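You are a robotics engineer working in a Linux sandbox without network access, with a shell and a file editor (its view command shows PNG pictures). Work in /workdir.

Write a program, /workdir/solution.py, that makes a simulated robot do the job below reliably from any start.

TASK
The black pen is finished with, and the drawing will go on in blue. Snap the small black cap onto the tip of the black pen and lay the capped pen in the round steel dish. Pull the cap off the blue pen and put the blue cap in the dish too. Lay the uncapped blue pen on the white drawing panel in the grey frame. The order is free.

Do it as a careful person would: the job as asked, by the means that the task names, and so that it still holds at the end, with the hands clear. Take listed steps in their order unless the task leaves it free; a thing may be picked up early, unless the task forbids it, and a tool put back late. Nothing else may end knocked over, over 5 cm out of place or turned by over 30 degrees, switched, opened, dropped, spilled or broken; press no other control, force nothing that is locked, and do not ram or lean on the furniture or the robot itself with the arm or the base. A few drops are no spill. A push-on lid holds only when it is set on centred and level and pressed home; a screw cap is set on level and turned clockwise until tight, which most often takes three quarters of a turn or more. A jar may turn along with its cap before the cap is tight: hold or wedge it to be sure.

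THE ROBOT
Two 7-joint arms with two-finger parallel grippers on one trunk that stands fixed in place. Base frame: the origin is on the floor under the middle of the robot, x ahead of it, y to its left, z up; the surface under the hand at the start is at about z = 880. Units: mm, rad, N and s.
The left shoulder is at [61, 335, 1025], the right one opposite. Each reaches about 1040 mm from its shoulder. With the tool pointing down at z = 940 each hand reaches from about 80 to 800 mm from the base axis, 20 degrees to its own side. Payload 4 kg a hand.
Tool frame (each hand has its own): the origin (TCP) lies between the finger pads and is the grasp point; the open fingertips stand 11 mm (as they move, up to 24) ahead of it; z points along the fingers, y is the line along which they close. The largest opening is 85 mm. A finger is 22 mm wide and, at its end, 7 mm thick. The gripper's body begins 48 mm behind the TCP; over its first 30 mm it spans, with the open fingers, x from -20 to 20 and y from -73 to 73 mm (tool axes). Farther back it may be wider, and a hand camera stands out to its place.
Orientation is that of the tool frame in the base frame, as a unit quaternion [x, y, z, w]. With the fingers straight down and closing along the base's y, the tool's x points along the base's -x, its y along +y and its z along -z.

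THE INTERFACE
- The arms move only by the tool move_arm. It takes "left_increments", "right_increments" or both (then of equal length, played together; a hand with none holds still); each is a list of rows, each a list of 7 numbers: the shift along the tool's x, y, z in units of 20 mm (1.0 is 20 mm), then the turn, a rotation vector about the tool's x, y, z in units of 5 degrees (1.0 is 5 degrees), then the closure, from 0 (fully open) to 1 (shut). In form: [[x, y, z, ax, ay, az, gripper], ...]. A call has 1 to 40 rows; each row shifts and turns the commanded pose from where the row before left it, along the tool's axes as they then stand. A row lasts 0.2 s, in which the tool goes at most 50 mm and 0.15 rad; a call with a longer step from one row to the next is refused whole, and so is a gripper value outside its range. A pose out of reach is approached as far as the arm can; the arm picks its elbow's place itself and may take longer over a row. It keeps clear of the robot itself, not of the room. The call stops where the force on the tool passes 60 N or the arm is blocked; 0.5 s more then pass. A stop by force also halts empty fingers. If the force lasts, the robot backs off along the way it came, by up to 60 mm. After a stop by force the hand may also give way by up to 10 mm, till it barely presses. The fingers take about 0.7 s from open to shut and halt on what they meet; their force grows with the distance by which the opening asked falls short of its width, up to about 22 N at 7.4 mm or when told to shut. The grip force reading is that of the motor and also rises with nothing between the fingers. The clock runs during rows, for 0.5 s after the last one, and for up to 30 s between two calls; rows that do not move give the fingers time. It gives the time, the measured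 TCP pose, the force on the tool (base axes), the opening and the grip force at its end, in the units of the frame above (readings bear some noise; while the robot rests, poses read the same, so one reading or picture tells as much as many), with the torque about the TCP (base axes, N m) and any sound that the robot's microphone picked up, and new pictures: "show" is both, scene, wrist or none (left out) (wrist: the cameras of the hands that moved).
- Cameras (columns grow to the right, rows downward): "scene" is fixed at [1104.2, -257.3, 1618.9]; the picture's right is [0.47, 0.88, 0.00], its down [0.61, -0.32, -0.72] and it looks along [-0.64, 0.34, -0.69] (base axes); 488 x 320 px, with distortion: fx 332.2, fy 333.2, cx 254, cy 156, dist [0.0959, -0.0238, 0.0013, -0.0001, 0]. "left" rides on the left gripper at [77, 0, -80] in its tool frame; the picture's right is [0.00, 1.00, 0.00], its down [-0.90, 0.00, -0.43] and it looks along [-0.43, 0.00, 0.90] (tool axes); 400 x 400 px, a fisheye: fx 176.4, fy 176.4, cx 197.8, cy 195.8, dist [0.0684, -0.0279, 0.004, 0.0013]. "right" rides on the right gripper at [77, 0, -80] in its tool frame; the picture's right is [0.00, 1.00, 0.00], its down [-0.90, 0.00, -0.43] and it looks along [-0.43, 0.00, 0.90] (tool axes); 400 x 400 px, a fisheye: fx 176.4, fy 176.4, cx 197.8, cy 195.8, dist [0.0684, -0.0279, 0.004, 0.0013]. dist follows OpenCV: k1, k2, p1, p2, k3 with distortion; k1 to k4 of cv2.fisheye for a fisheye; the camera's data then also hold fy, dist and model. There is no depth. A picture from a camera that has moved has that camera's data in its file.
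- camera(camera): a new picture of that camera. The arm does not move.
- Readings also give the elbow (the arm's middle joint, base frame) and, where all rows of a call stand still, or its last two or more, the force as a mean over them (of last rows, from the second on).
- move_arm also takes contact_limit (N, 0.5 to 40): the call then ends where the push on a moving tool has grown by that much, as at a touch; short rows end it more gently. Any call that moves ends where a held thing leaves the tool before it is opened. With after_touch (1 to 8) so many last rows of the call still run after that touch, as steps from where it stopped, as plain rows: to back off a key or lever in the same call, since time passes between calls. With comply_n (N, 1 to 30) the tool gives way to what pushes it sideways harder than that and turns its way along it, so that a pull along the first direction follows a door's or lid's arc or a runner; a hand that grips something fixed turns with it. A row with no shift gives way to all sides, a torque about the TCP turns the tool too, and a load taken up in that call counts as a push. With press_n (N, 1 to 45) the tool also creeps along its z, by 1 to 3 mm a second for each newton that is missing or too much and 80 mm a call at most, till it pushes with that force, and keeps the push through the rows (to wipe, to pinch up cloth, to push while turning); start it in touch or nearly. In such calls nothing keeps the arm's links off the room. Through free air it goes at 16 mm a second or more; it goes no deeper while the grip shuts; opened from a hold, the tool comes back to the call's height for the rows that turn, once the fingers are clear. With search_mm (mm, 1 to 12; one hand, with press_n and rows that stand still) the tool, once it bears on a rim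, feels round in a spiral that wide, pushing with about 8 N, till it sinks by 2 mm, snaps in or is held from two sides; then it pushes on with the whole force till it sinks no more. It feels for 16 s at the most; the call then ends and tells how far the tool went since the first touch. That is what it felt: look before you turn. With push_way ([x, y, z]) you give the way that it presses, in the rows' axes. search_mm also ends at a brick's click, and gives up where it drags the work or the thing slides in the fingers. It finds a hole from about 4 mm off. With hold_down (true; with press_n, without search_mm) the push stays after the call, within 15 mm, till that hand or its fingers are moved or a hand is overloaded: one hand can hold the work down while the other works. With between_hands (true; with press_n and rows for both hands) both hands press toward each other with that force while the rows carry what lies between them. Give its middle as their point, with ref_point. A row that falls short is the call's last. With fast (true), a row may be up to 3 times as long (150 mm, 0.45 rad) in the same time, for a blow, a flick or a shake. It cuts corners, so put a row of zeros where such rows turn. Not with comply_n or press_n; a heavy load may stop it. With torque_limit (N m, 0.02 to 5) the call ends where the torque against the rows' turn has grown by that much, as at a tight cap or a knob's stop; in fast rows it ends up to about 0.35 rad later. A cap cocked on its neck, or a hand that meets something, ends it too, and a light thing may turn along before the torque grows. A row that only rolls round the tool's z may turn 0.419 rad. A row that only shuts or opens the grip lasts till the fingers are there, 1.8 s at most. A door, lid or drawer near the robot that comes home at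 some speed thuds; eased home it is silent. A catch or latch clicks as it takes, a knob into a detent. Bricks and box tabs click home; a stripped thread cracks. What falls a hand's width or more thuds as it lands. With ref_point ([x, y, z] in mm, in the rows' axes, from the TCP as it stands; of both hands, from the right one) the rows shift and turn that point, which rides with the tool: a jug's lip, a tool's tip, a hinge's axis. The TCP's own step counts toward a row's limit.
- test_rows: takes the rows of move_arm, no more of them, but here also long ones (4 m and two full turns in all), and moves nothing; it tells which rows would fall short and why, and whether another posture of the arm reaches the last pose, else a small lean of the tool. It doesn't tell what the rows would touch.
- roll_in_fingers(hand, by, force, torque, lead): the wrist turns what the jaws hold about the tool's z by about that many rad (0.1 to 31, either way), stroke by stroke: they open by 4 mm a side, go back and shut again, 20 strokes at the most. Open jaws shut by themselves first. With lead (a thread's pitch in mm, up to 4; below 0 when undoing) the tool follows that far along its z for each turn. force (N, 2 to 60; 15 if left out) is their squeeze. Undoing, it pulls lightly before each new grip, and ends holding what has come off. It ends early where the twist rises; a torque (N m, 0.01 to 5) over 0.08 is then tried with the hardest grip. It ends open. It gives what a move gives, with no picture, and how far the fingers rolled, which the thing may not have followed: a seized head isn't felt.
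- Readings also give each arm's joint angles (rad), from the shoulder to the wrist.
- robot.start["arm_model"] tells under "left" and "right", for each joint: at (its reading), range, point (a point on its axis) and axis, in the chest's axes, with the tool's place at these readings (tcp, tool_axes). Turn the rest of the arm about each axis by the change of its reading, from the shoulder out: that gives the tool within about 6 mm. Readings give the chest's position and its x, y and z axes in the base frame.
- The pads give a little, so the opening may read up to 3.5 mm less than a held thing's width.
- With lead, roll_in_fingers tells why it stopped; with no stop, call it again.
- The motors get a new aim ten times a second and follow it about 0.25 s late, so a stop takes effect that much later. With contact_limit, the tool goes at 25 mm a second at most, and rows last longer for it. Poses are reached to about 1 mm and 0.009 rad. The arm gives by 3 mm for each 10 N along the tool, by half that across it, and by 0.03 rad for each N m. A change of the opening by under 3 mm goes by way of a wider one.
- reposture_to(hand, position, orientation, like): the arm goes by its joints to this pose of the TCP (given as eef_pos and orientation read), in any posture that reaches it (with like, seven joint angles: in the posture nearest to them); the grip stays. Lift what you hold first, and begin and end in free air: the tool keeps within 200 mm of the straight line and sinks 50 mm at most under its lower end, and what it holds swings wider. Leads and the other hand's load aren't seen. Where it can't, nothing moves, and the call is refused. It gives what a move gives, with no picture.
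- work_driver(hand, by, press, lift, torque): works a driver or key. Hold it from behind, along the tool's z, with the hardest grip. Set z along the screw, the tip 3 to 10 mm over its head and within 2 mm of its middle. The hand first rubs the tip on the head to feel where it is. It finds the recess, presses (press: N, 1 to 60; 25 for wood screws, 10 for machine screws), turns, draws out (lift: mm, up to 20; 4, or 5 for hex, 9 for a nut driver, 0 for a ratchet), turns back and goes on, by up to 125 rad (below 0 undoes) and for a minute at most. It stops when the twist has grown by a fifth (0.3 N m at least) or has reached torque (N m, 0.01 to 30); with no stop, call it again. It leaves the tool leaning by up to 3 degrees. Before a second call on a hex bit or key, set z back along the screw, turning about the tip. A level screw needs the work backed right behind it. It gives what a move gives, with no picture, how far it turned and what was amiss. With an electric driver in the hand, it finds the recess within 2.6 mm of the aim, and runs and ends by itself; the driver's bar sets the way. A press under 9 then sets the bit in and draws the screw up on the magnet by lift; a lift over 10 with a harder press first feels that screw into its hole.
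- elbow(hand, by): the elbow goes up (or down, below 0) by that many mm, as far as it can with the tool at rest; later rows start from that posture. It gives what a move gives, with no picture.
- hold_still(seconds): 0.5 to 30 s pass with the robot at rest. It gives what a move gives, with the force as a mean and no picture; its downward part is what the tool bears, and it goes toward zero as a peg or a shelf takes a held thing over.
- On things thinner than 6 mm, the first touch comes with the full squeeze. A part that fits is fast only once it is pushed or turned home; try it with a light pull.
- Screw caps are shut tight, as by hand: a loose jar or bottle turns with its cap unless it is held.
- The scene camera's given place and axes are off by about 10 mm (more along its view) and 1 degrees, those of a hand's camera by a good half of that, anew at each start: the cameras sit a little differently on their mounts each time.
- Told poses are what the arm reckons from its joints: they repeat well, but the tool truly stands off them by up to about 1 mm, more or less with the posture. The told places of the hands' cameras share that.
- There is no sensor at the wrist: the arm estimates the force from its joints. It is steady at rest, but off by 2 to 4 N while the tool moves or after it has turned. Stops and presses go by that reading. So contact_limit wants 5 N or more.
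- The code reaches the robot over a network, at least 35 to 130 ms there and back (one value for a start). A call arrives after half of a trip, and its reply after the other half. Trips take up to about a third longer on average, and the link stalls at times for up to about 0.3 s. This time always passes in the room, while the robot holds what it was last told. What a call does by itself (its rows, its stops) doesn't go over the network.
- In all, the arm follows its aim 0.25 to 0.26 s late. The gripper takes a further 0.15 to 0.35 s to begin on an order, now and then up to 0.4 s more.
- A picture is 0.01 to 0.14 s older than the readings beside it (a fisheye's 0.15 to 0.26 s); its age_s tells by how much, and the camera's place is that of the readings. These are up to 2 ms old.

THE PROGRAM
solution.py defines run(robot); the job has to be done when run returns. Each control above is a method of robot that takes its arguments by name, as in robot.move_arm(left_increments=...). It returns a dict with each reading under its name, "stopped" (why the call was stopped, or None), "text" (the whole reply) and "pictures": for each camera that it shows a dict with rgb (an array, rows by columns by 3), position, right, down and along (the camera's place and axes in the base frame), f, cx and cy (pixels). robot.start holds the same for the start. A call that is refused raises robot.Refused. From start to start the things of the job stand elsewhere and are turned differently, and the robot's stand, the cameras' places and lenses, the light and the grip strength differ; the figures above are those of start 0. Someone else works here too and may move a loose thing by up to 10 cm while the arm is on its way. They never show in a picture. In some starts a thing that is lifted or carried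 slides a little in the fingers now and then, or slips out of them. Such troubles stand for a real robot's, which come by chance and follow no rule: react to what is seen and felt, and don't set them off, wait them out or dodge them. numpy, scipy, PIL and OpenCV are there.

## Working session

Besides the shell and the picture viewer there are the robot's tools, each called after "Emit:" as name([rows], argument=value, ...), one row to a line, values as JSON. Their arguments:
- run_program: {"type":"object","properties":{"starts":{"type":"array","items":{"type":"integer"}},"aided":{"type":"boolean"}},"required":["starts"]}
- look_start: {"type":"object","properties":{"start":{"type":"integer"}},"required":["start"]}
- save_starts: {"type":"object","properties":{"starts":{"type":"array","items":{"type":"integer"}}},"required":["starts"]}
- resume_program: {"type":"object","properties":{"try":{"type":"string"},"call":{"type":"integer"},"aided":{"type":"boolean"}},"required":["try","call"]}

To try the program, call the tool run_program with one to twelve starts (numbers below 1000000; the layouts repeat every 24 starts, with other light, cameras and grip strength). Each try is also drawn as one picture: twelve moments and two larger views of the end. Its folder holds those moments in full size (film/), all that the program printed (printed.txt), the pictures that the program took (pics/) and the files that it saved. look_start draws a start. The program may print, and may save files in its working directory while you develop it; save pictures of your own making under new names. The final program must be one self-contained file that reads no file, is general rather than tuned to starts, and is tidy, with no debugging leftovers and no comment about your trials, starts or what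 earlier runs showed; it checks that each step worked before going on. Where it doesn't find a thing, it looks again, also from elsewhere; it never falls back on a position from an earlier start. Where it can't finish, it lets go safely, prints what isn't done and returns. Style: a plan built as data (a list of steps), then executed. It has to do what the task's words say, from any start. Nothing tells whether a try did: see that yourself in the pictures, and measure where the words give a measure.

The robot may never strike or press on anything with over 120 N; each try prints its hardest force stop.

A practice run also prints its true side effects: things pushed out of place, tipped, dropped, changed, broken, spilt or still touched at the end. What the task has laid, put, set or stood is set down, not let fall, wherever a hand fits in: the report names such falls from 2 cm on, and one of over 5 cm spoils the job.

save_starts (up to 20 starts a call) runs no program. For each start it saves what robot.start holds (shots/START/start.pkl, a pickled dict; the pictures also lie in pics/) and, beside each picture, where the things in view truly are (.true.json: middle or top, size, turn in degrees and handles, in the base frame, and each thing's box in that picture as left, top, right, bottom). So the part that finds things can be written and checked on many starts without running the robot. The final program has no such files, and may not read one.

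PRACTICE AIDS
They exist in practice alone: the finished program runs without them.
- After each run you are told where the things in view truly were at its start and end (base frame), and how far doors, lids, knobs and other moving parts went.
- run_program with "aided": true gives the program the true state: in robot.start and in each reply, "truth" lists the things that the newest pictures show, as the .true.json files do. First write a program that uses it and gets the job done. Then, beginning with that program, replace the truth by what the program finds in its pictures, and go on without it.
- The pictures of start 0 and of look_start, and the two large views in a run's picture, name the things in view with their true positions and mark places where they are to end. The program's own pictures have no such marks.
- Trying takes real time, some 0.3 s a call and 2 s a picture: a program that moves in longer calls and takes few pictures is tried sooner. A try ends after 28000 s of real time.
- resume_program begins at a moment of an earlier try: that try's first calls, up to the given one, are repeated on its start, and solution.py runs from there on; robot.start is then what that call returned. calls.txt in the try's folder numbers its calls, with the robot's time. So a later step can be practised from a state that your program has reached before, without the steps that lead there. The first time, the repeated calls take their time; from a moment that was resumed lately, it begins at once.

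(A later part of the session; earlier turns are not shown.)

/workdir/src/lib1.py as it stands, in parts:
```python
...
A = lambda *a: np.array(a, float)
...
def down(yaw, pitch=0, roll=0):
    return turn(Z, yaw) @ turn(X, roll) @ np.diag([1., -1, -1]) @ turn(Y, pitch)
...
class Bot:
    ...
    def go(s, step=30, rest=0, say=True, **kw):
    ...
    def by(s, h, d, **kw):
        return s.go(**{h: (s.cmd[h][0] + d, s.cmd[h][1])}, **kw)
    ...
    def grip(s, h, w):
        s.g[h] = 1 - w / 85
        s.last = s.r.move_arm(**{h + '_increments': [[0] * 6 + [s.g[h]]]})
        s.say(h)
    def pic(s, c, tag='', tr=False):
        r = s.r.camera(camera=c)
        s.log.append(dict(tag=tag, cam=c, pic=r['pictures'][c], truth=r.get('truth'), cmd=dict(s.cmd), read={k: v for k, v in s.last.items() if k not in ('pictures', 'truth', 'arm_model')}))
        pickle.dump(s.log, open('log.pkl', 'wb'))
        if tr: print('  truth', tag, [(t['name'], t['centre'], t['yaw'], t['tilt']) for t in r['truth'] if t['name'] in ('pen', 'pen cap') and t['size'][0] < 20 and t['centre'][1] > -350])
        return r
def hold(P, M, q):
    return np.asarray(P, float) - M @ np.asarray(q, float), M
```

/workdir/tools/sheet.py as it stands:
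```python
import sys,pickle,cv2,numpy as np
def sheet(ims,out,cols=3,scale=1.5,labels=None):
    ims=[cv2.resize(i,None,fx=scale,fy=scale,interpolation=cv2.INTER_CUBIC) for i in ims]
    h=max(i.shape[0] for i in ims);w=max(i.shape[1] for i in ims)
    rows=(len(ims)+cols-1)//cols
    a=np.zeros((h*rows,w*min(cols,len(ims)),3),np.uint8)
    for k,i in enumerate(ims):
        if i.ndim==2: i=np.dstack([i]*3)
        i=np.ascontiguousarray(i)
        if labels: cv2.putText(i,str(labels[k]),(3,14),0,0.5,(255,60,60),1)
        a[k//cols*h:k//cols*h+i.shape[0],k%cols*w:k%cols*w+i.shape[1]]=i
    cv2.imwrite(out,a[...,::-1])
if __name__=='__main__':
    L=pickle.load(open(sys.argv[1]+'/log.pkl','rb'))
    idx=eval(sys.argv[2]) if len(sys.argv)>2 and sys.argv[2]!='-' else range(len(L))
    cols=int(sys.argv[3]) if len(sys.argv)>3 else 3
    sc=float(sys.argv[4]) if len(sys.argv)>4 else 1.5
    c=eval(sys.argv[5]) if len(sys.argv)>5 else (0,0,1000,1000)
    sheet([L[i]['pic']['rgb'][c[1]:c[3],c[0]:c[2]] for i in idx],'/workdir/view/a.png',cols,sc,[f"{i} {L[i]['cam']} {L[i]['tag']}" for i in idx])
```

Emit:
resume_program(try="006_start0", call=21, aided=true)

```text
start 0: the program ran to its end; ended at 64 s after 25 calls; force stops 0; side effects: spare pen3/cap tipped; spare pen3 is still touched; spare pen3/cap is still touched; picture: runs/008_start0/film.png
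truly, at the start (base frame, mm): pen middle [559.0, 99.0, 885.0], turned -90.0 degrees; steel parts dish middle [477.0, 511.0, 901.0], turned 174.0 degrees; pen middle [558.0, -150.0, 886.0], turned -90.0 degrees; white drawing panel top [798.0, 174.0, 885.0], turned -90.0 degrees; pen cap middle [500.0, -31.0, 893.0], turned -90.0 degrees; pen cap middle [621.0, -151.0, 885.0], turned -90.0 degrees; wavy front clamp lever middle [691.0, 365.0, 894.0], turned to -0.0 degrees (shut 0.0, open 90.0); wavy contour stand middle [719.0, 396.0, 1019.0], turned -135.0 degrees; pen cap middle [730.0, -373.0, 893.0], turned -70.0 degrees; wavy rear clamp lever middle [741.0, 415.0, 894.0], turned to -0.0 degrees (shut 0.0, open 90.0)
truly, at the end (base frame, mm): pen middle [481.0, 101.0, 935.0], turned 6.0 degrees; steel parts dish middle [477.0, 511.0, 901.0], turned 174.0 degrees; pen middle [558.0, -150.0, 886.0], turned -90.0 degrees; white drawing panel top [798.0, 174.0, 885.0], turned -90.0 degrees; pen cap middle [479.0, 26.0, 934.0], turned -180.0 degrees; pen cap middle [621.0, -151.0, 885.0], turned -90.0 degrees; white drawing panel middle [798.0, 167.0, 884.0], turned -90.0 degrees; drawing frame middle [800.0, 175.0, 883.0], turned -90.0 degrees; wavy front clamp lever middle [691.0, 365.0, 894.0], turned to -0.0 degrees (shut 0.0, open 90.0); wavy contour stand middle [719.0, 396.0, 1019.0], turned -135.0 degrees; pen middle [809.0, 267.0, 894.0], turned 107.0 degrees; wavy rear clamp lever middle [741.0, 415.0, 894.0], turned to -0.0 degrees (shut 0.0, open 90.0)
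truly, parts that move: wavy front clamp lever turns from 0 (shut) to 90 (open) degrees: -0 at the start, -0 to -0 on the way, -0 at the end; wavy rear clamp lever turns from 0 (shut) to 90 (open) degrees: -0 at the start, -0 to -0 on the way, -0 at the end
'pen', [481.0, 101.0, 936.0], 6.0, 90), ('pen', [558.0, -150.0, 886.0], -90.0, 90), ('pen cap', [479.0, 30.0, 934.0], -180.0, 90), ('pen cap', [621.0, -151.0, 885.0], -90.0, 90)]
t42 r [484.6  12.6 940.2] e[-0.4 -0.8  0.9] 0.3 F [3.1, 0.1, 1.7] w 11.6 21.7  
      L [465.6, 99.5, 949.2] [-0.1, -1.5, -1.0]
t43 r [485.2  14.6 939.5] e[ 0.2 -0.8  0.2] 0.3 F [3.4, -0.1, 1.8] w 11.6 21.4  
      L [465.6, 99.6, 949.1] [-0.2, -2.4, -1.3]
t44 r [484.8  16.1 939.8] e[-0.2 -1.3  0.5] 0.3 F [3.7, 0.1, 1.7] w 11.6 22.0  
      L [465.6, 99.5, 949.1] [-0.7, -2.2, -0.3]
t46 r [485.   18.  939.3] e[ 0.  -1.4  0. ] 0.3 F [4.7, 0.9, 3.0] w 11.6 21.8  
      L [465.6, 99.7, 948.8] [-1.2, -1.9, -0.7]
  truth in [('pen', [480.0, 101.0, 935.0], 22.0, 90), ('pen', [558.0, -150.0, 886.0], -90.0, 90), ('pen cap', [479.0, 37.0, 934.0], -180.0, 90), ('pen cap', [621.0, -151.0, 885.0], -90.0, 90)]
t47 r [485.2  19.2 939.9] e[ 0.2 -2.2  0.6] 0.2 F [4.5, -0.9, 1.5] w 11.6 22.0  
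      L [465.6, 100.2, 949.0] [-0.9, -0.4, -0.3]
t48 r [485.9  20.7 938.9] e[ 0.9 -2.7 -0.4] 0.4 F [4.6, -2.3, 2.2] w 11.6 21.5  
      L [465.9, 101.5, 948.4] [-1.4, 0.5, -0.7]
t50 r [485.6  21.7 939. ] e[ 0.6 -3.7 -0.3] 0.4 F [4.7, -3.6, 2.1] w 11.6 21.8  
      L [466.0, 102.4, 948.4] [-1.8, 2.3, -0.7]
t51 r [486.   22.5 938.8] e[ 1.  -4.9 -0.5] 0.2 F [4.1, -4.9, 1.8] w 11.6 21.5  
      L [466.3, 103.2, 948.2] [-1.7, 3.4, -0.8]
  truth in [('pen', [481.0, 105.0, 934.0], 32.0, 91), ('pen', [558.0, -150.0, 886.0], -90.0, 90), ('pen cap', [480.0, 42.0, 933.0], 180.0, 90), ('pen cap', [621.0, -151.0, 885.0], -90.0, 90)]
t53 r [485.7  20.  939.2] e[ 0.7 -2.4 -0.1] 0.3 F [4.0, -1.8, 1.5] w 11.6 22.0  
t54 r [484.9  18.9 939.6] e[-0.1 -1.5  0.3] 0.3 F [4.8, -0.3, 1.6] w 11.6 21.6  
t56 r [484.9  17.9 940. ] e[-0.1 -0.5  0.7] 0.3 F [4.3, 1.4, 1.5] w 11.6 21.7  
t57 r [484.9  15.8 939.1] e[-0.1 -0.6 -0.2] 0.1 F [3.3, 1.8, 2.0] w 11.6 22.0  
t59 r [485.2  13.3 939.4] e[ 0.2 -1.1  0.1] 0.1 F [2.7, 2.0, 1.4] w 11.6 21.5  
t60 r [484.7  11.6 939.7] e[-0.3 -0.8  0.4] 0.2 F [3.4, 2.3, 1.6] w 11.6 21.7  
t62 r [485.4  10.5 939.5] e[0.4 0.1 0.2] 0.1 F [2.6, 2.1, 1.5] w 11.6 21.6  
t63 r [485.    8.5 939.4] e[0.  0.1 0.1] 0.1 F [2.4, 2.4, 1.3] w 11.6 21.9  
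t64 r [485.4   6.7 939.5] e[0.4 0.3 0.2] 0.1 F [2.3, 2.3, 1.1] w 11.6 21.3  
  truth out [('pen', [481.0, 101.0, 935.0], 6.0, 90), ('pen', [558.0, -150.0, 886.0], -90.0, 90), ('pen cap', [479.0, 26.0, 934.0], -180.0, 90), ('pen cap', [621.0, -151.0, 885.0], -90.0, 90)]
```

```bash
cd /workdir && cat > src/e2.py <<'E'
def run(robot):
    b = Bot(robot)
    def line():
        l = b.last
        ex = [v for k, v in l.items() if not k.startswith(('left_', 'right_', 'chest', 'left joints', 'right joints')) and k not in ('text', 'time', 'pictures', 'truth', 'stopped')]
        print('%.0f gap %.1f' % (b.cmd['right'][0][1], l['left_eef_pos'][1] - l['right_eef_pos'][1]), l['right_force'], l['left_force'][1], l['right_gripper_width'], l['stopped'] or '', ex or '')
    b.by('right', 34 * Y, step=3, say=False)
    for i in range(9):
        b.by('right', 3 * Y, step=1, rest=2, say=False); line()
    b.pic('left', 'in', True); b.pic('right')
    b.by('right', -24 * Y, step=2, rest=2, say=False)
    for i in range(12):
        b.by('right', -3 * Y, step=1, rest=2, say=False); line()
    b.pic('left', 'out', True)
E
cat src/lib1.py src/e2.py > solution.py
```

```text
(no output)
```

Emit:
resume_program(try="006_start0", call=21, aided=true)

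```text
start 0: the program ran to its end; ended at 73 s after 26 calls; force stops 0; side effects: spare pen3/cap tipped; spare pen3 is still touched; spare pen3/cap is still touched; picture: runs/009_start0/film.png
truly, at the start (base frame, mm): pen middle [559.0, 99.0, 885.0], turned -90.0 degrees; steel parts dish middle [477.0, 511.0, 901.0], turned 174.0 degrees; pen middle [558.0, -150.0, 886.0], turned -90.0 degrees; white drawing panel top [798.0, 174.0, 885.0], turned -90.0 degrees; pen cap middle [500.0, -31.0, 893.0], turned -90.0 degrees; pen cap middle [621.0, -151.0, 885.0], turned -90.0 degrees; wavy front clamp lever middle [691.0, 365.0, 894.0], turned to -0.0 degrees (shut 0.0, open 90.0); wavy contour stand middle [719.0, 396.0, 1019.0], turned -135.0 degrees; pen cap middle [730.0, -373.0, 893.0], turned -70.0 degrees; wavy rear clamp lever middle [741.0, 415.0, 894.0], turned to -0.0 degrees (shut 0.0, open 90.0)
truly, at the end (base frame, mm): pen middle [481.0, 101.0, 935.0], turned -7.0 degrees; steel parts dish middle [477.0, 511.0, 901.0], turned 174.0 degrees; pen middle [558.0, -150.0, 886.0], turned -90.0 degrees; white drawing panel top [798.0, 174.0, 885.0], turned -90.0 degrees; pen cap middle [480.0, 8.0, 934.0], turned -180.0 degrees; pen cap middle [621.0, -151.0, 885.0], turned -90.0 degrees; white drawing panel middle [798.0, 167.0, 884.0], turned -90.0 degrees; drawing frame middle [800.0, 175.0, 883.0], turned -90.0 degrees; wavy front clamp lever middle [691.0, 365.0, 894.0], turned to -0.0 degrees (shut 0.0, open 90.0); wavy contour stand middle [719.0, 396.0, 1019.0], turned -135.0 degrees; pen middle [809.0, 267.0, 894.0], turned 107.0 degrees; wavy rear clamp lever middle [741.0, 415.0, 894.0], turned to -0.0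 degrees (shut 0.0, open 90.0)
truly, parts that move: wavy front clamp lever turns from 0 (shut) to 90 (open) degrees: -0 at the start, -0 to -0 on the way, -0 at the end; wavy rear clamp lever turns from 0 (shut) to 90 (open) degrees: -0 at the start, -0 to -0 on the way, -0 at the end; spiral front clamp lever turns from 0 (shut) to 90 (open) degrees: -0 at the start, -0 to -0 on the way, -0 at the end
24 gap 80.8 [3.0, -4.0, 1.6] 2.4 11.6  
27 gap 80.5 [2.9, -6.2, 2.1] 4.9 11.6  
30 gap 80.2 [2.6, -8.4, 1.0] 6.7 11.6  
33 gap 79.4 [3.6, -10.6, 1.0] 7.1 11.6  ['snap']
36 gap 79.0 [3.7, -12.6, 1.0] 9.7 11.6  
39 gap 79.3 [3.4, -15.0, 1.5] 12.5 11.6  
42 gap 79.3 [3.2, -16.8, 2.1] 14.1 11.6  
45 gap 79.0 [3.2, -19.0, 2.1] 16.5 11.6  
48 gap 79.1 [3.2, -20.8, 0.8] 18.2 11.6  
  truth in [('pen', [483.0, 117.0, 933.0], 53.0, 91), ('pen', [558.0, -150.0, 886.0], -90.0, 90), ('pen cap', [483.0, 55.0, 932.0], -180.0, 90), ('pen cap', [621.0, -151.0, 885.0], -90.0, 90)]
21 gap 79.7 [4.7, 0.2, 1.9] 0.1 11.6  
18 gap 79.9 [4.8, 3.7, 3.5] -3.2 11.6  
15 gap 79.7 [4.9, 5.9, 3.2] -5.9 11.6  
12 gap 80.1 [4.8, 8.3, 3.2] -8.1 11.6  
9 gap 80.1 [4.6, 11.0, 3.1] -10.2 11.6  
6 gap 92.8 [3.1, 2.1, 1.7] -1.7 11.6  ['pop']
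3 gap 95.9 [2.6, 3.1, 1.8] -1.6 11.6  
0 gap 99.1 [3.4, 2.1, 1.5] -1.8 11.6  
-3 gap 101.9 [3.1, 2.7, 1.3] -1.9 11.6  
-6 gap 104.4 [3.1, 2.8, 1.7] -2.1 11.6  
-9 gap 106.9 [2.8, 2.4, 2.5] -2.5 11.6  
-12 gap 110.0 [2.6, 2.5, 1.8] -2.5 11.6  
  truth out [('pen', [481.0, 101.0, 935.0], -7.0, 90), ('pen', [558.0, -150.0, 886.0], -90.0, 90), ('pen cap', [480.0, 8.0, 934.0], -180.0, 90), ('pen cap', [621.0, -151.0, 885.0], -90.0, 90)]
```

```bash
cd /workdir && cat > src/e2.py <<'E'
def run(robot):
    b = Bot(robot)
    ql = A(68.4, 0, 20.2)
    b.by('right', 34 * Y, step=3, say=False)
    r = b.by('right', 22 * Y, step=2); print([k for k in r if not k.startswith(('left', 'right'))])
    b.by('right', -21 * Y, step=2, say=False)
    b.grip('right', 35)
    b.by('right', -60 * Y + 20 * Z, say=False)
    b.go(right=(A(480, -170, 990), down(0, 35)), left=hold(A(480, 200, 950), down(-90), ql), say=False)
    D = A(477, 511, 882)
    b.go(left=hold(D + A(0, -10, 65), down(-90), ql), say=False); b.pic('left', 'dish')
    M = down(-90, -16.5); end = ql + A(7, 0, 0)
    b.go(left=hold(D + A(0, -58, 55), M, end), say=False); b.pic('left', 'dish')
    b.go(left=hold(D + A(0, -58, 0), M, end), step=2, contact_limit=5); b.pic('left', 'down', True)
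    b.by('left', 1 * Z, say=False)
    b.grip('left', 25); b.pic('left', 'open', True)
    b.by('left', 70 * Z, step=10, say=False); b.pic('left', 'up', True)
    c, s = np.cos(np.radians(35)), np.sin(np.radians(35))
    M = down(0, 35); g = A(-11 + 4.5 / s / 2, 0, 23.5 - 4.5 / c / 2)
    b.go(right=(*hold(A(558, -150, 915), M, g), 1 - 28 / 85), say=False); b.pic('right', 'hover')
    b.by('right', -38 * Z, step=2, contact_limit=6)
    b.by('right', 1.2 * Z, rest=2, say=False)
    b.grip('right', 0)
    qr = M.T @ (A(558 + 76.5, -150, 885.5) - b.cmd['right'][0]); qr[1] = 0
    b.by('right', 45 * Z, step=10, say=False); b.pic('right', 'held', True)
    P = A(480, 30, 935); Ml = down(-90, 0, 45); Mr = down(90, 35, 45); qc = A(-7, 0, 18)
    b.go(right=hold(P, Mr, qr), left=(*hold(P + A(0, 150, 40), Ml, qc), 1 - 35 / 85), say=False)
    b.go(left=hold(P + 40 * Y, Ml, qc), say=False)
    print(b.last['left_joint angles'], b.last['right_joint angles'])
    b.pic('left', 'pre', True); b.pic('right', 'pre')
    b.go(left=hold(P, Ml, qc), step=8, say=False)
    b.grip('left', 0); b.pic('left', 'grip'); b.pic('right', 'grip')
    b.by('left', 55 * Y, step=3); b.pic('left', 'off', True); b.pic('right', 'off')
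    b.go(left=hold(A(480, 250, 950), down(0), qc), say=False)
    b.go(left=hold(D + A(-48, 0, 60), down(0), qc), say=False); b.pic('left', 'dish')
    b.by('left', -60 * Z, step=2, contact_limit=5)
    b.by('left', 1 * Z, say=False); b.grip('left', 22); b.by('left', 80 * Z, step=10, say=False); b.pic('left', 'up', True)
    b.go(right=hold(A(700, 70, 935), down(32, 35), g), say=False); b.pic('right', 'panel')
    b.go(right=hold(A(798, 124, 920), down(32, 35), g))
    b.by('right', -36 * Z, step=2, contact_limit=5)
    print(b.last['right_joint angles'])
    b.by('right', 1 * Z, say=False); b.grip('right', 25); b.by('right', A(-20, -10, 60), step=10, say=False); b.pic('right', 'up', True)
E
sed -i "s/l\['stopped'\] or '', ex or ''/(l['stopped'] or '')[:60], [v[:60] for v in ex.values()] or ''/" src/lib1.py; cat src/lib1.py src/e2.py > solution.py
```

```text
(no output)
```

Emit:
resume_program(try="006_start0", call=21, aided=true)

```text
start 0: the program ran to its end; ended at 117 s after 51 calls; force stops 0; side effects: none; picture: runs/010_start0/film.png
truly, at the start (base frame, mm): pen middle [559.0, 99.0, 885.0], turned -90.0 degrees; steel parts dish middle [477.0, 511.0, 901.0], turned 174.0 degrees; pen middle [558.0, -150.0, 886.0], turned -90.0 degrees; white drawing panel top [798.0, 174.0, 885.0], turned -90.0 degrees; pen cap middle [500.0, -31.0, 893.0], turned -90.0 degrees; pen cap middle [621.0, -151.0, 885.0], turned -90.0 degrees; wavy front clamp lever middle [691.0, 365.0, 894.0], turned to -0.0 degrees (shut 0.0, open 90.0); wavy contour stand middle [719.0, 396.0, 1019.0], turned -135.0 degrees; pen cap middle [730.0, -373.0, 893.0], turned -70.0 degrees; wavy rear clamp lever middle [741.0, 415.0, 894.0], turned to -0.0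 degrees (shut 0.0, open 90.0)
truly, at the end (base frame, mm): pen middle [477.0, 527.0, 916.0], turned 155.0 degrees; steel parts dish middle [477.0, 511.0, 901.0], turned 174.0 degrees; pen middle [799.0, 125.0, 890.0], turned -59.0 degrees; white drawing panel top [798.0, 174.0, 885.0], turned -90.0 degrees; pen cap middle [443.0, 515.0, 899.0], turned -90.0 degrees; white drawing panel middle [798.0, 167.0, 884.0], turned -90.0 degrees; pen cap middle [476.0, 466.0, 902.0], turned -175.0 degrees; drawing frame middle [800.0, 175.0, 883.0], turned -90.0 degrees; pen middle [809.0, 267.0, 894.0], turned 107.0 degrees; wavy front clamp lever middle [691.0, 365.0, 894.0], turned to -0.0 degrees (shut 0.0, open 90.0); wavy contour stand middle [719.0, 396.0, 1019.0], turned -135.0 degrees; spiral front clamp lever middle [791.0, 415.0, 894.0], turned to -0.0 degrees (shut 0.0, open 90.0); wavy rear clamp lever middle [741.0, 415.0, 894.0], turned to -0.0 degrees (shut 0.0, open 90.0); spiral contour stand middle [819.0, 446.0, 1029.0], turned -135.0 degrees; spiral rear clamp lever middle [841.0, 465.0, 894.0], turned to -0.0 degrees (shut 0.0, open 90.0); calibration angle middle [1135.0, 249.0, 880.0], turned -90.0 degrees
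truly, parts that move: wavy front clamp lever turns from 0 (shut) to 90 (open) degrees: -0 at the start, -0 to -0 on the way, -0 at the end; wavy rear clamp lever turns from 0 (shut) to 90 (open) degrees: -0 at the start, -0 to -0 on the way, -0 at the end; spiral front clamp lever turns from 0 (shut) to 90 (open) degrees: -0 at the start, -0 to -0 on the way, -0 at the end; spiral rear clamp lever turns from 0 (shut) to 90 (open) degrees: -0 at the start, -0 to -0 on the way, -0 at the end
, ('pen', [558.0, -150.0, 886.0], -90.0, 90), ('pen cap', [477.0, 466.0, 903.0], -172.0, 102), ('pen cap', [621.0, -151.0, 885.0], -90.0, 90)]
  truth up [('pen', [478.0, 527.0, 916.0], 164.0, 102), ('pen', [558.0, -150.0, 886.0], -90.0, 90), ('pen cap', [477.0, 466.0, 903.0], -172.0, 102), ('pen cap', [621.0, -151.0, 885.0], -90.0, 90)]
t69 r [ 551.8 -148.7  905.4] e[-0.1  1.3  7.3] 0.3 F [1.1, 0.9, 1.1] w 28.0 0.1 stopped in row 19 (right hand): the force on the tool change ['the force on the tool changed by as much as was asked; the c']
t71 r [ 552.1 -149.   906.6]  F [1.4, 0.9, 0.0] w 11.2 21.8  
  truth held [('pen', [478.0, 527.0, 916.0], 164.0, 102), ('pen', [558.0, -149.0, 930.0], -91.0, 91), ('pen cap', [620.0, -149.0, 929.0], -91.0, 91), ('pen cap', [477.0, 466.0, 903.0], -172.0, 102)]
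[0.82, 0.358, -0.168, 2.159, 1.431, 0.681, -0.597] [-0.187, 1.114, -0.89, 1.073, -0.113, 1.545, 0.857]
  truth pre [('pen', [478.0, 527.0, 916.0], 164.0, 102), ('pen', [478.0, -46.0, 933.0], -94.0, 91), ('pen cap', [478.0, 16.0, 931.0], -94.0, 91), ('pen cap', [477.0, 466.0, 903.0], -172.0, 102)]
t83 l [465.9  22.9 944.8]  F [-2.3, -1.5, 0.4] w 11.6 21.7  
t88 l [465.9  77.5 945. ] e[-1.4 -0.5 -2.7] 0.7 F [-2.8, -2.0, -1.3] w 11.6 22.3  ['pop']
  truth off [('pen', [478.0, 527.0, 916.0], 164.0, 102), ('pen', [479.0, -46.0, 933.0], -41.0, 91), ('pen cap', [479.0, 71.0, 931.0], -13.0, 90), ('pen cap', [477.0, 466.0, 903.0], -172.0, 102)]
t99 l [435.5 511.2 918.2] e[-0.5  0.2 18.2] 0.6 F [-1.1, 0.2, 1.1] w 11.2 21.3 stopped in row 23 (left hand): the force on the tool changed ['the force on the tool changed by as much as was asked; the c']
t101 l [435.5 511.2 919.4]  F [0.2, 0.4, 0.0] w 22.4 0.0  
  truth up [('pen', [477.0, 527.0, 916.0], 155.0, 103), ('pen', [479.0, -46.0, 933.0], -39.0, 91), ('pen cap', [443.0, 515.0, 899.0], -90.0, 90), ('pen cap', [476.0, 466.0, 902.0], -175.0, 102)]
t109 r [793.1 120.7 942.3] e[ 0.3 -0.1  1.2] 0.3 F [0.9, -1.1, -0.1] w 10.8 22.1  
t113 r [793.  120.9 914.3] e[0.2 0.1 9.2] 0.3 F [1.0, 2.3, 2.2] w 10.8 21.9 stopped in row 17 (right hand): the force on the tool change ['the force on the tool changed by as much as was asked; the c']
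[0.485, 1.098, -0.218, 0.653, 0.243, 0.789, -0.08]
t115 r [792.9 120.9 915.3]  F [1.1, 2.2, 1.0] w 24.8 0.1  
  truth up [('pen', [477.0, 527.0, 916.0], 155.0, 103), ('pen', [799.0, 125.0, 890.0], -59.0, 90), ('pen cap', [443.0, 515.0, 899.0], -90.0, 90), ('pen cap', [476.0, 466.0, 902.0], -175.0, 102)]
```

```bash
cd /workdir && head -7 runs/010_start0/printed.txt | cut -c1-220; python3 tools/sheet.py runs/010_start0 "[1,2,4,5,6,7,8,9,10,11,12,13,14,15,16]" 5 1
```

```text
t40 r [489.2  34.8 938.1] e[ 4.2 -8.6 -1.2] 0.5 F [3.5, -18.3, 1.3] w 11.6 21.9  ['snap']
['stopped', 'text', 'time', 'chest position', 'chest axes', 'heard', 'truth', 'pictures']
t44 r [484.5  23.3 939.3]  F [2.7, 0.9, 0.7] w 34.8 0.0  
t59 l [477.9 519.7 934.3] e[ 0.9  0.1 11.5] 0.6 F [-0.6, 0.7, 1.4] w 10.8 22.2 stopped in row 24 (left hand): the force on the tool changed ['the force on the tool changed by as much as was asked; the c']
  truth down [('pen', [478.0, 527.0, 916.0], 167.0, 103), ('pen', [558.0, -150.0, 886.0], -90.0, 90), ('pen cap', [478.0, 466.0, 903.0], -170.0, 102), ('pen cap', [621.0, -151.0, 885.0], -90.0, 90)]
t61 l [478.1 519.8 935. ]  F [-0.3, 0.2, -0.2] w 24.8 0.0  
  truth open [('pen', [478.0, 527.0, 916.0], 164.0, 102), ('pen', [558.0, -150.0, 886.0], -90.0, 90), ('pen cap', [477.0, 466.0, 903.0], -172.0, 102), ('pen cap', [621.0, -151.0, 885.0], -90.0, 90)]
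```

View /workdir/view/a.png

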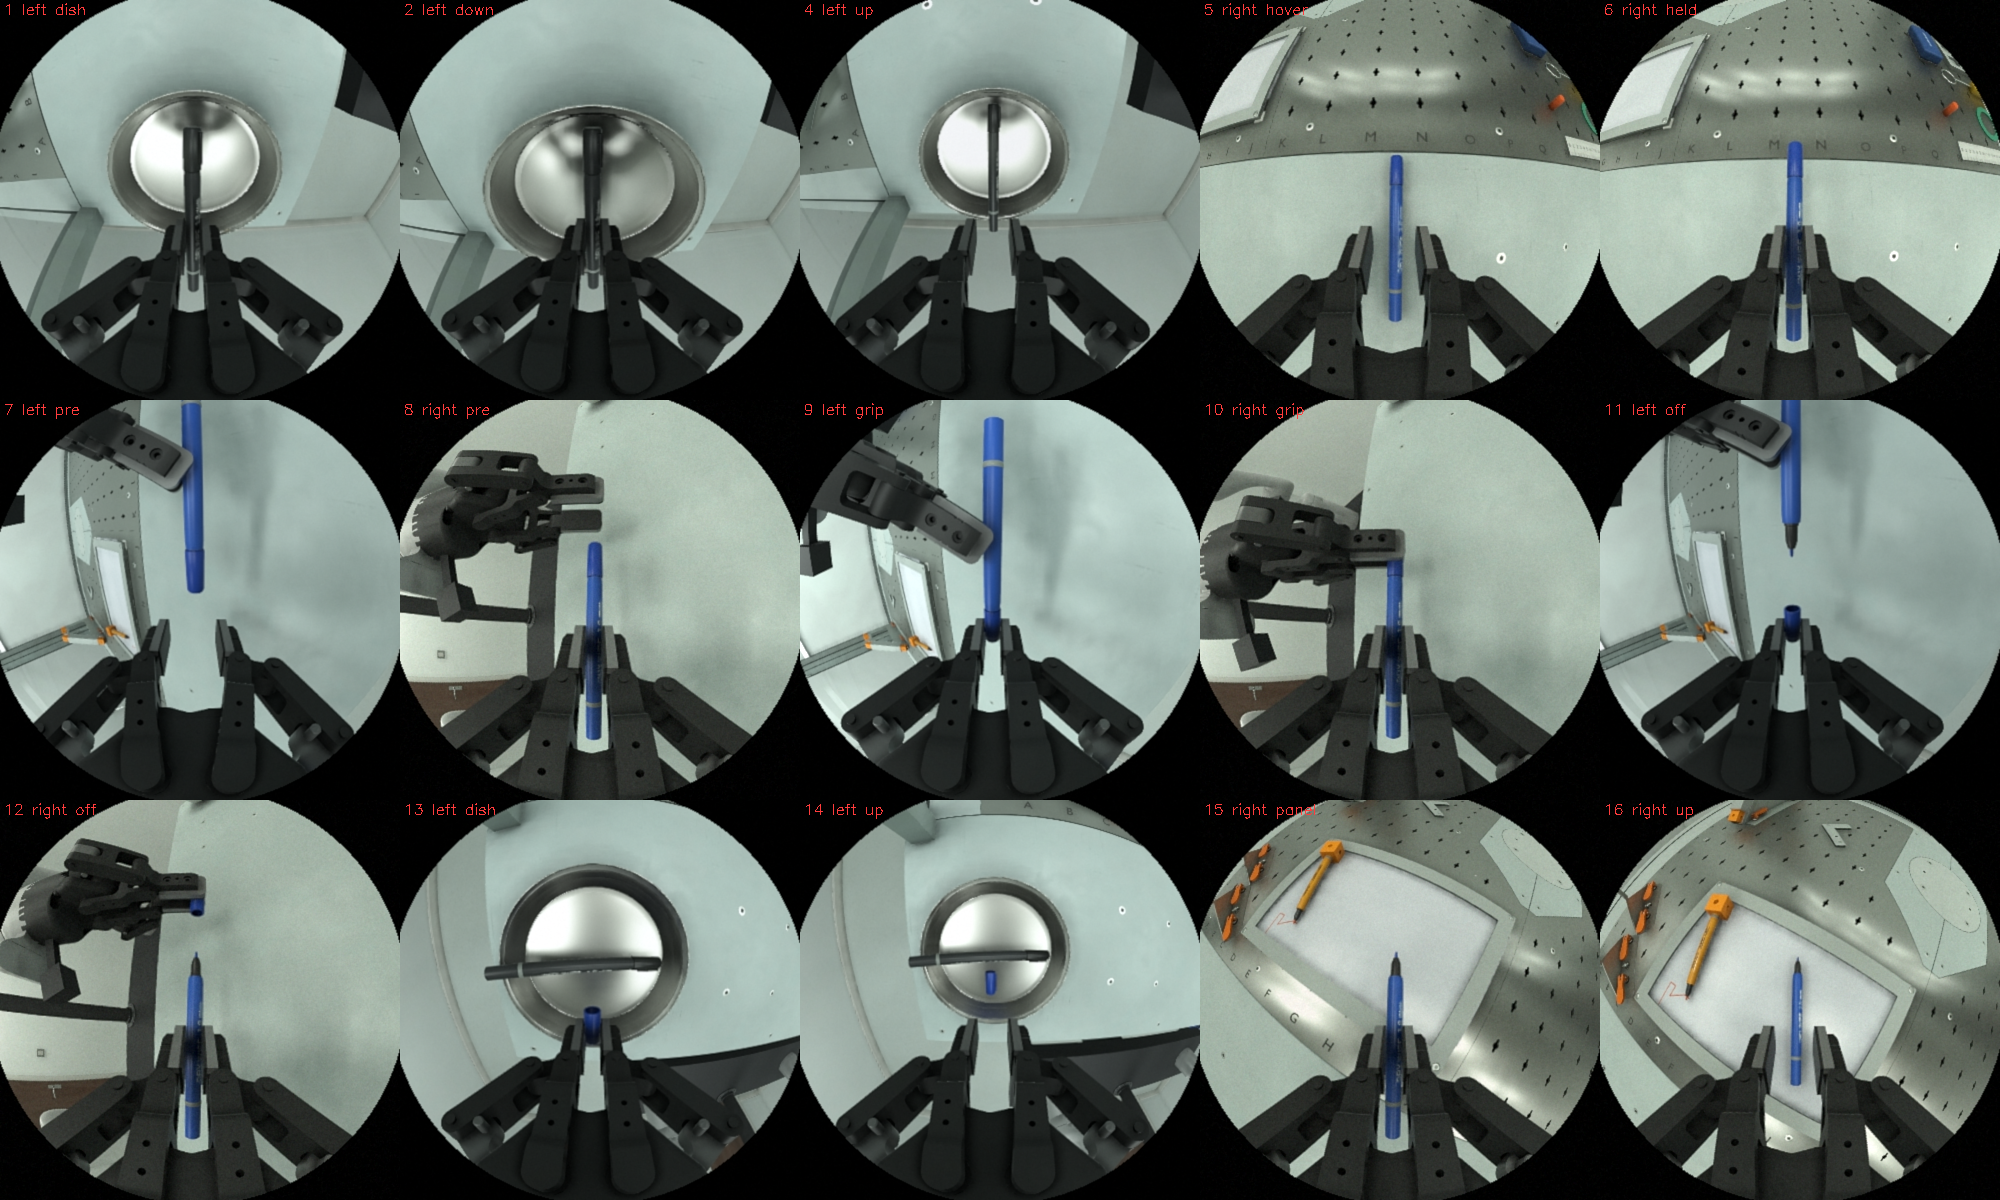

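```bash
cd /workdir && cat > src/e3.py <<'E'
def run(robot):
    b = Bot(robot)
    T = {}
    def upd(tr):
        for k, nm in dict(black='pen', blue='pen', cap='pen cap', bcap='pen cap', dish='steel parts dish').items():
            c = [t for t in tr if t['name'] == nm and (nm != 'pen' or t['size'][0] < 20)]
            if not c: continue
            t = min(c, key=lambda t: np.linalg.norm(A(*t['centre']) - T[k][0]))
            if np.linalg.norm(A(*t['centre']) - T[k][0]) < (105 if k != 'dish' else 900): T[k] = (A(*t['centre']), t['yaw'])
    tr = robot.start['truth']
    pan = A(*[t for t in tr if 'top' in t][0]['top'])
    T.update(black=(pan + A(-239, -75, 0), -90), blue=(pan + A(-240, -324, 0), -90), cap=(pan + A(-298, -205, 8), -90), bcap=(pan + A(-177, -325, 0), -90), dish=(A(400, 300, 900), 0))
    upd(tr)
    def pic(h, tag): upd(b.pic(h, tag, True)['truth'])
    def ok(*hs):
        for h in hs:
            if b.last[h + '_gripper_width'] < 5 or 'left the' in (b.last['stopped'] or '') or 'leaves' in (b.last['stopped'] or ''):
                print('LOST', h, b.last['text'][:600])
                b.last = robot.hold_still(seconds=2)
                pic('scene', 'lost'); pic('left', 'lost'); pic('right', 'lost')
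                raise StopIteration
    def go(*hs, **kw):
        b.go(**kw); ok(*hs)
    try:
        b.go(left=(A(400, 230, 1090), down(0)), right=(A(400, -140, 1090), down(0)))
        pic('left', 'survey'); pic('right', 'survey')
        b.go(right=(A(600, -60, 1030), down(25, 35))); pic('right', 'panel')
        b.go(right=(A(450, -250, 1000), down(0)))
        for i in range(2):
            M = down(T['black'][1] + 90)
            b.go(left=(A(*T['black'][0][:2], 950 - 25 * i), M, i * (1 - 28 / 85))); pic('left', 'black')
        b.by('left', -30 * Z, step=2, contact_limit=6); b.by('left', 1.2 * Z, rest=2); b.grip('left', 0); ok('left')
        ql = A(68.5, 0, 19.5)
        b.by('left', 55 * Z, step=10); ok('left'); pic('left', 'held')
        P = pan + A(-320, -215, 55)
        Ml = down(-90, 0, 45); Mr = down(90, 70, 45)
        go('left', left=hold(P + A(0, 140, 10), Ml, ql))
        qr = A(0, 0, 24) + 13.5 * A(np.sin(np.radians(20)), 0, np.cos(np.radians(20)))
        b.go(right=(A(*T['cap'][0][:2], 930) - 70 * X, down(0))); pic('right', 'captop')
        for i in range(2):
            Mc = down(90, -20)
            b.go(right=(*hold(A(*T['cap'][0][:2], 920 - 15 * i), Mc, qr), 1 - 30 / 85)); pic('right', 'cap')
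        b.by('right', -25 * Z, step=8); b.grip('right', 0); ok('right')
        b.by('right', 50 * Z, step=10); ok('left', 'right'); pic('right', 'held')
        go('left', 'right', right=hold(P - 30 * Y, Mr, qr))
        go('left', 'right', right=hold(P - 12 * Y, Mr, qr), left=hold(P, Ml, ql))
        pic('left', 'pre'); pic('right', 'pre')
        b.by('right', 30 * Y, step=3); b.by('right', 24 * Y, step=2); b.by('right', -23 * Y, step=3)
        b.grip('right', 35); b.by('right', -50 * Y); pic('left', 'capped'); pic('right', 'capped')
        go('left', right=(P + A(0, -170, 50), down(0, 35)), left=hold(P + A(0, 100, 10), down(-90), ql))
        for i in range(2):
            D = A(*T['dish'][0][:2], 893)
            go('left', left=hold(D + A(0, -10, 52), down(-90), ql)); pic('left', 'dish')
        M = down(-90, -13); end = ql + A(7, 0, 0)
        go('left', left=hold(D + A(0, -59, 45), M, end))
        go('left', left=hold(D + A(0, -59, 0), M, end), step=2, contact_limit=5)
        b.by('left', 1 * Z); b.grip('left', 25); b.by('left', 70 * Z, step=10); pic('left', 'up')
        c, s = np.cos(np.radians(35)), np.sin(np.radians(35)); g = A(-11 + 4.5 / s / 2, 0, 23.5 - 4.5 / c / 2)
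        for i in range(2):
            M = down(T['blue'][1] + 90, 35)
            b.go(right=(*hold(A(*T['blue'][0][:2], 935 - 25 * i), M, g), i * (1 - 28 / 85))); pic('right', 'blue')
        b.by('right', -35 * Z, step=2, contact_limit=6); b.by('right', 1.2 * Z, rest=2); b.grip('right', 0); ok('right')
        qr = g + 76 * A(c, 0, s)
        b.by('right', 50 * Z, step=10); ok('right'); pic('right', 'held')
        Mr = down(90, 35, 45); qc = A(-7, 0, 18)
        go('right', right=hold(P, Mr, qr), left=(*hold(P + A(0, 150, 40), Ml, qc), 1 - 35 / 85))
        go('right', left=hold(P + 40 * Y, Ml, qc)); pic('left', 'bpre'); pic('right', 'bpre')
        go('right', left=hold(P, Ml, qc), step=8); b.grip('left', 0)
        b.by('left', 55 * Y, step=3); ok('left', 'right'); pic('left', 'off'); pic('right', 'off')
        go('left', 'right', left=hold(P + A(0, 250, 15), down(0), qc))
        for i in range(2):
            D = A(*T['dish'][0][:2], 893)
            go('left', 'right', left=hold(D + A(-48, 0, 50), down(0), qc)); pic('left', 'dish2')
        b.by('left', -55 * Z, step=2, contact_limit=5); ok('left')
        b.by('left', 1 * Z); b.grip('left', 22); b.by('left', 80 * Z, step=10); pic('left', 'up2')
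        b.go(left=(A(350, 350, 1050), down(0)))
        go('right', right=hold(pan + A(-150, -130, 70), down(32, 35), g))
        go('right', right=hold(pan + A(0, -50, 40), down(32, 35), g)); pic('right', 'panel')
        b.by('right', -42 * Z, step=2, contact_limit=5); ok('right')
        b.by('right', 1 * Z); b.grip('right', 25); b.by('right', A(-20, -10, 60), step=10); pic('right', 'up3')
    except StopIteration:
        pass
E
cat >> src/lib1.py <<'E'
import builtins
_f = open('out.txt', 'w')
def print(*a, **k):
    builtins.print(*a, **k, file=_f, flush=True)
E
cat src/lib1.py src/e3.py > solution.py
```

```text
(no output)
```

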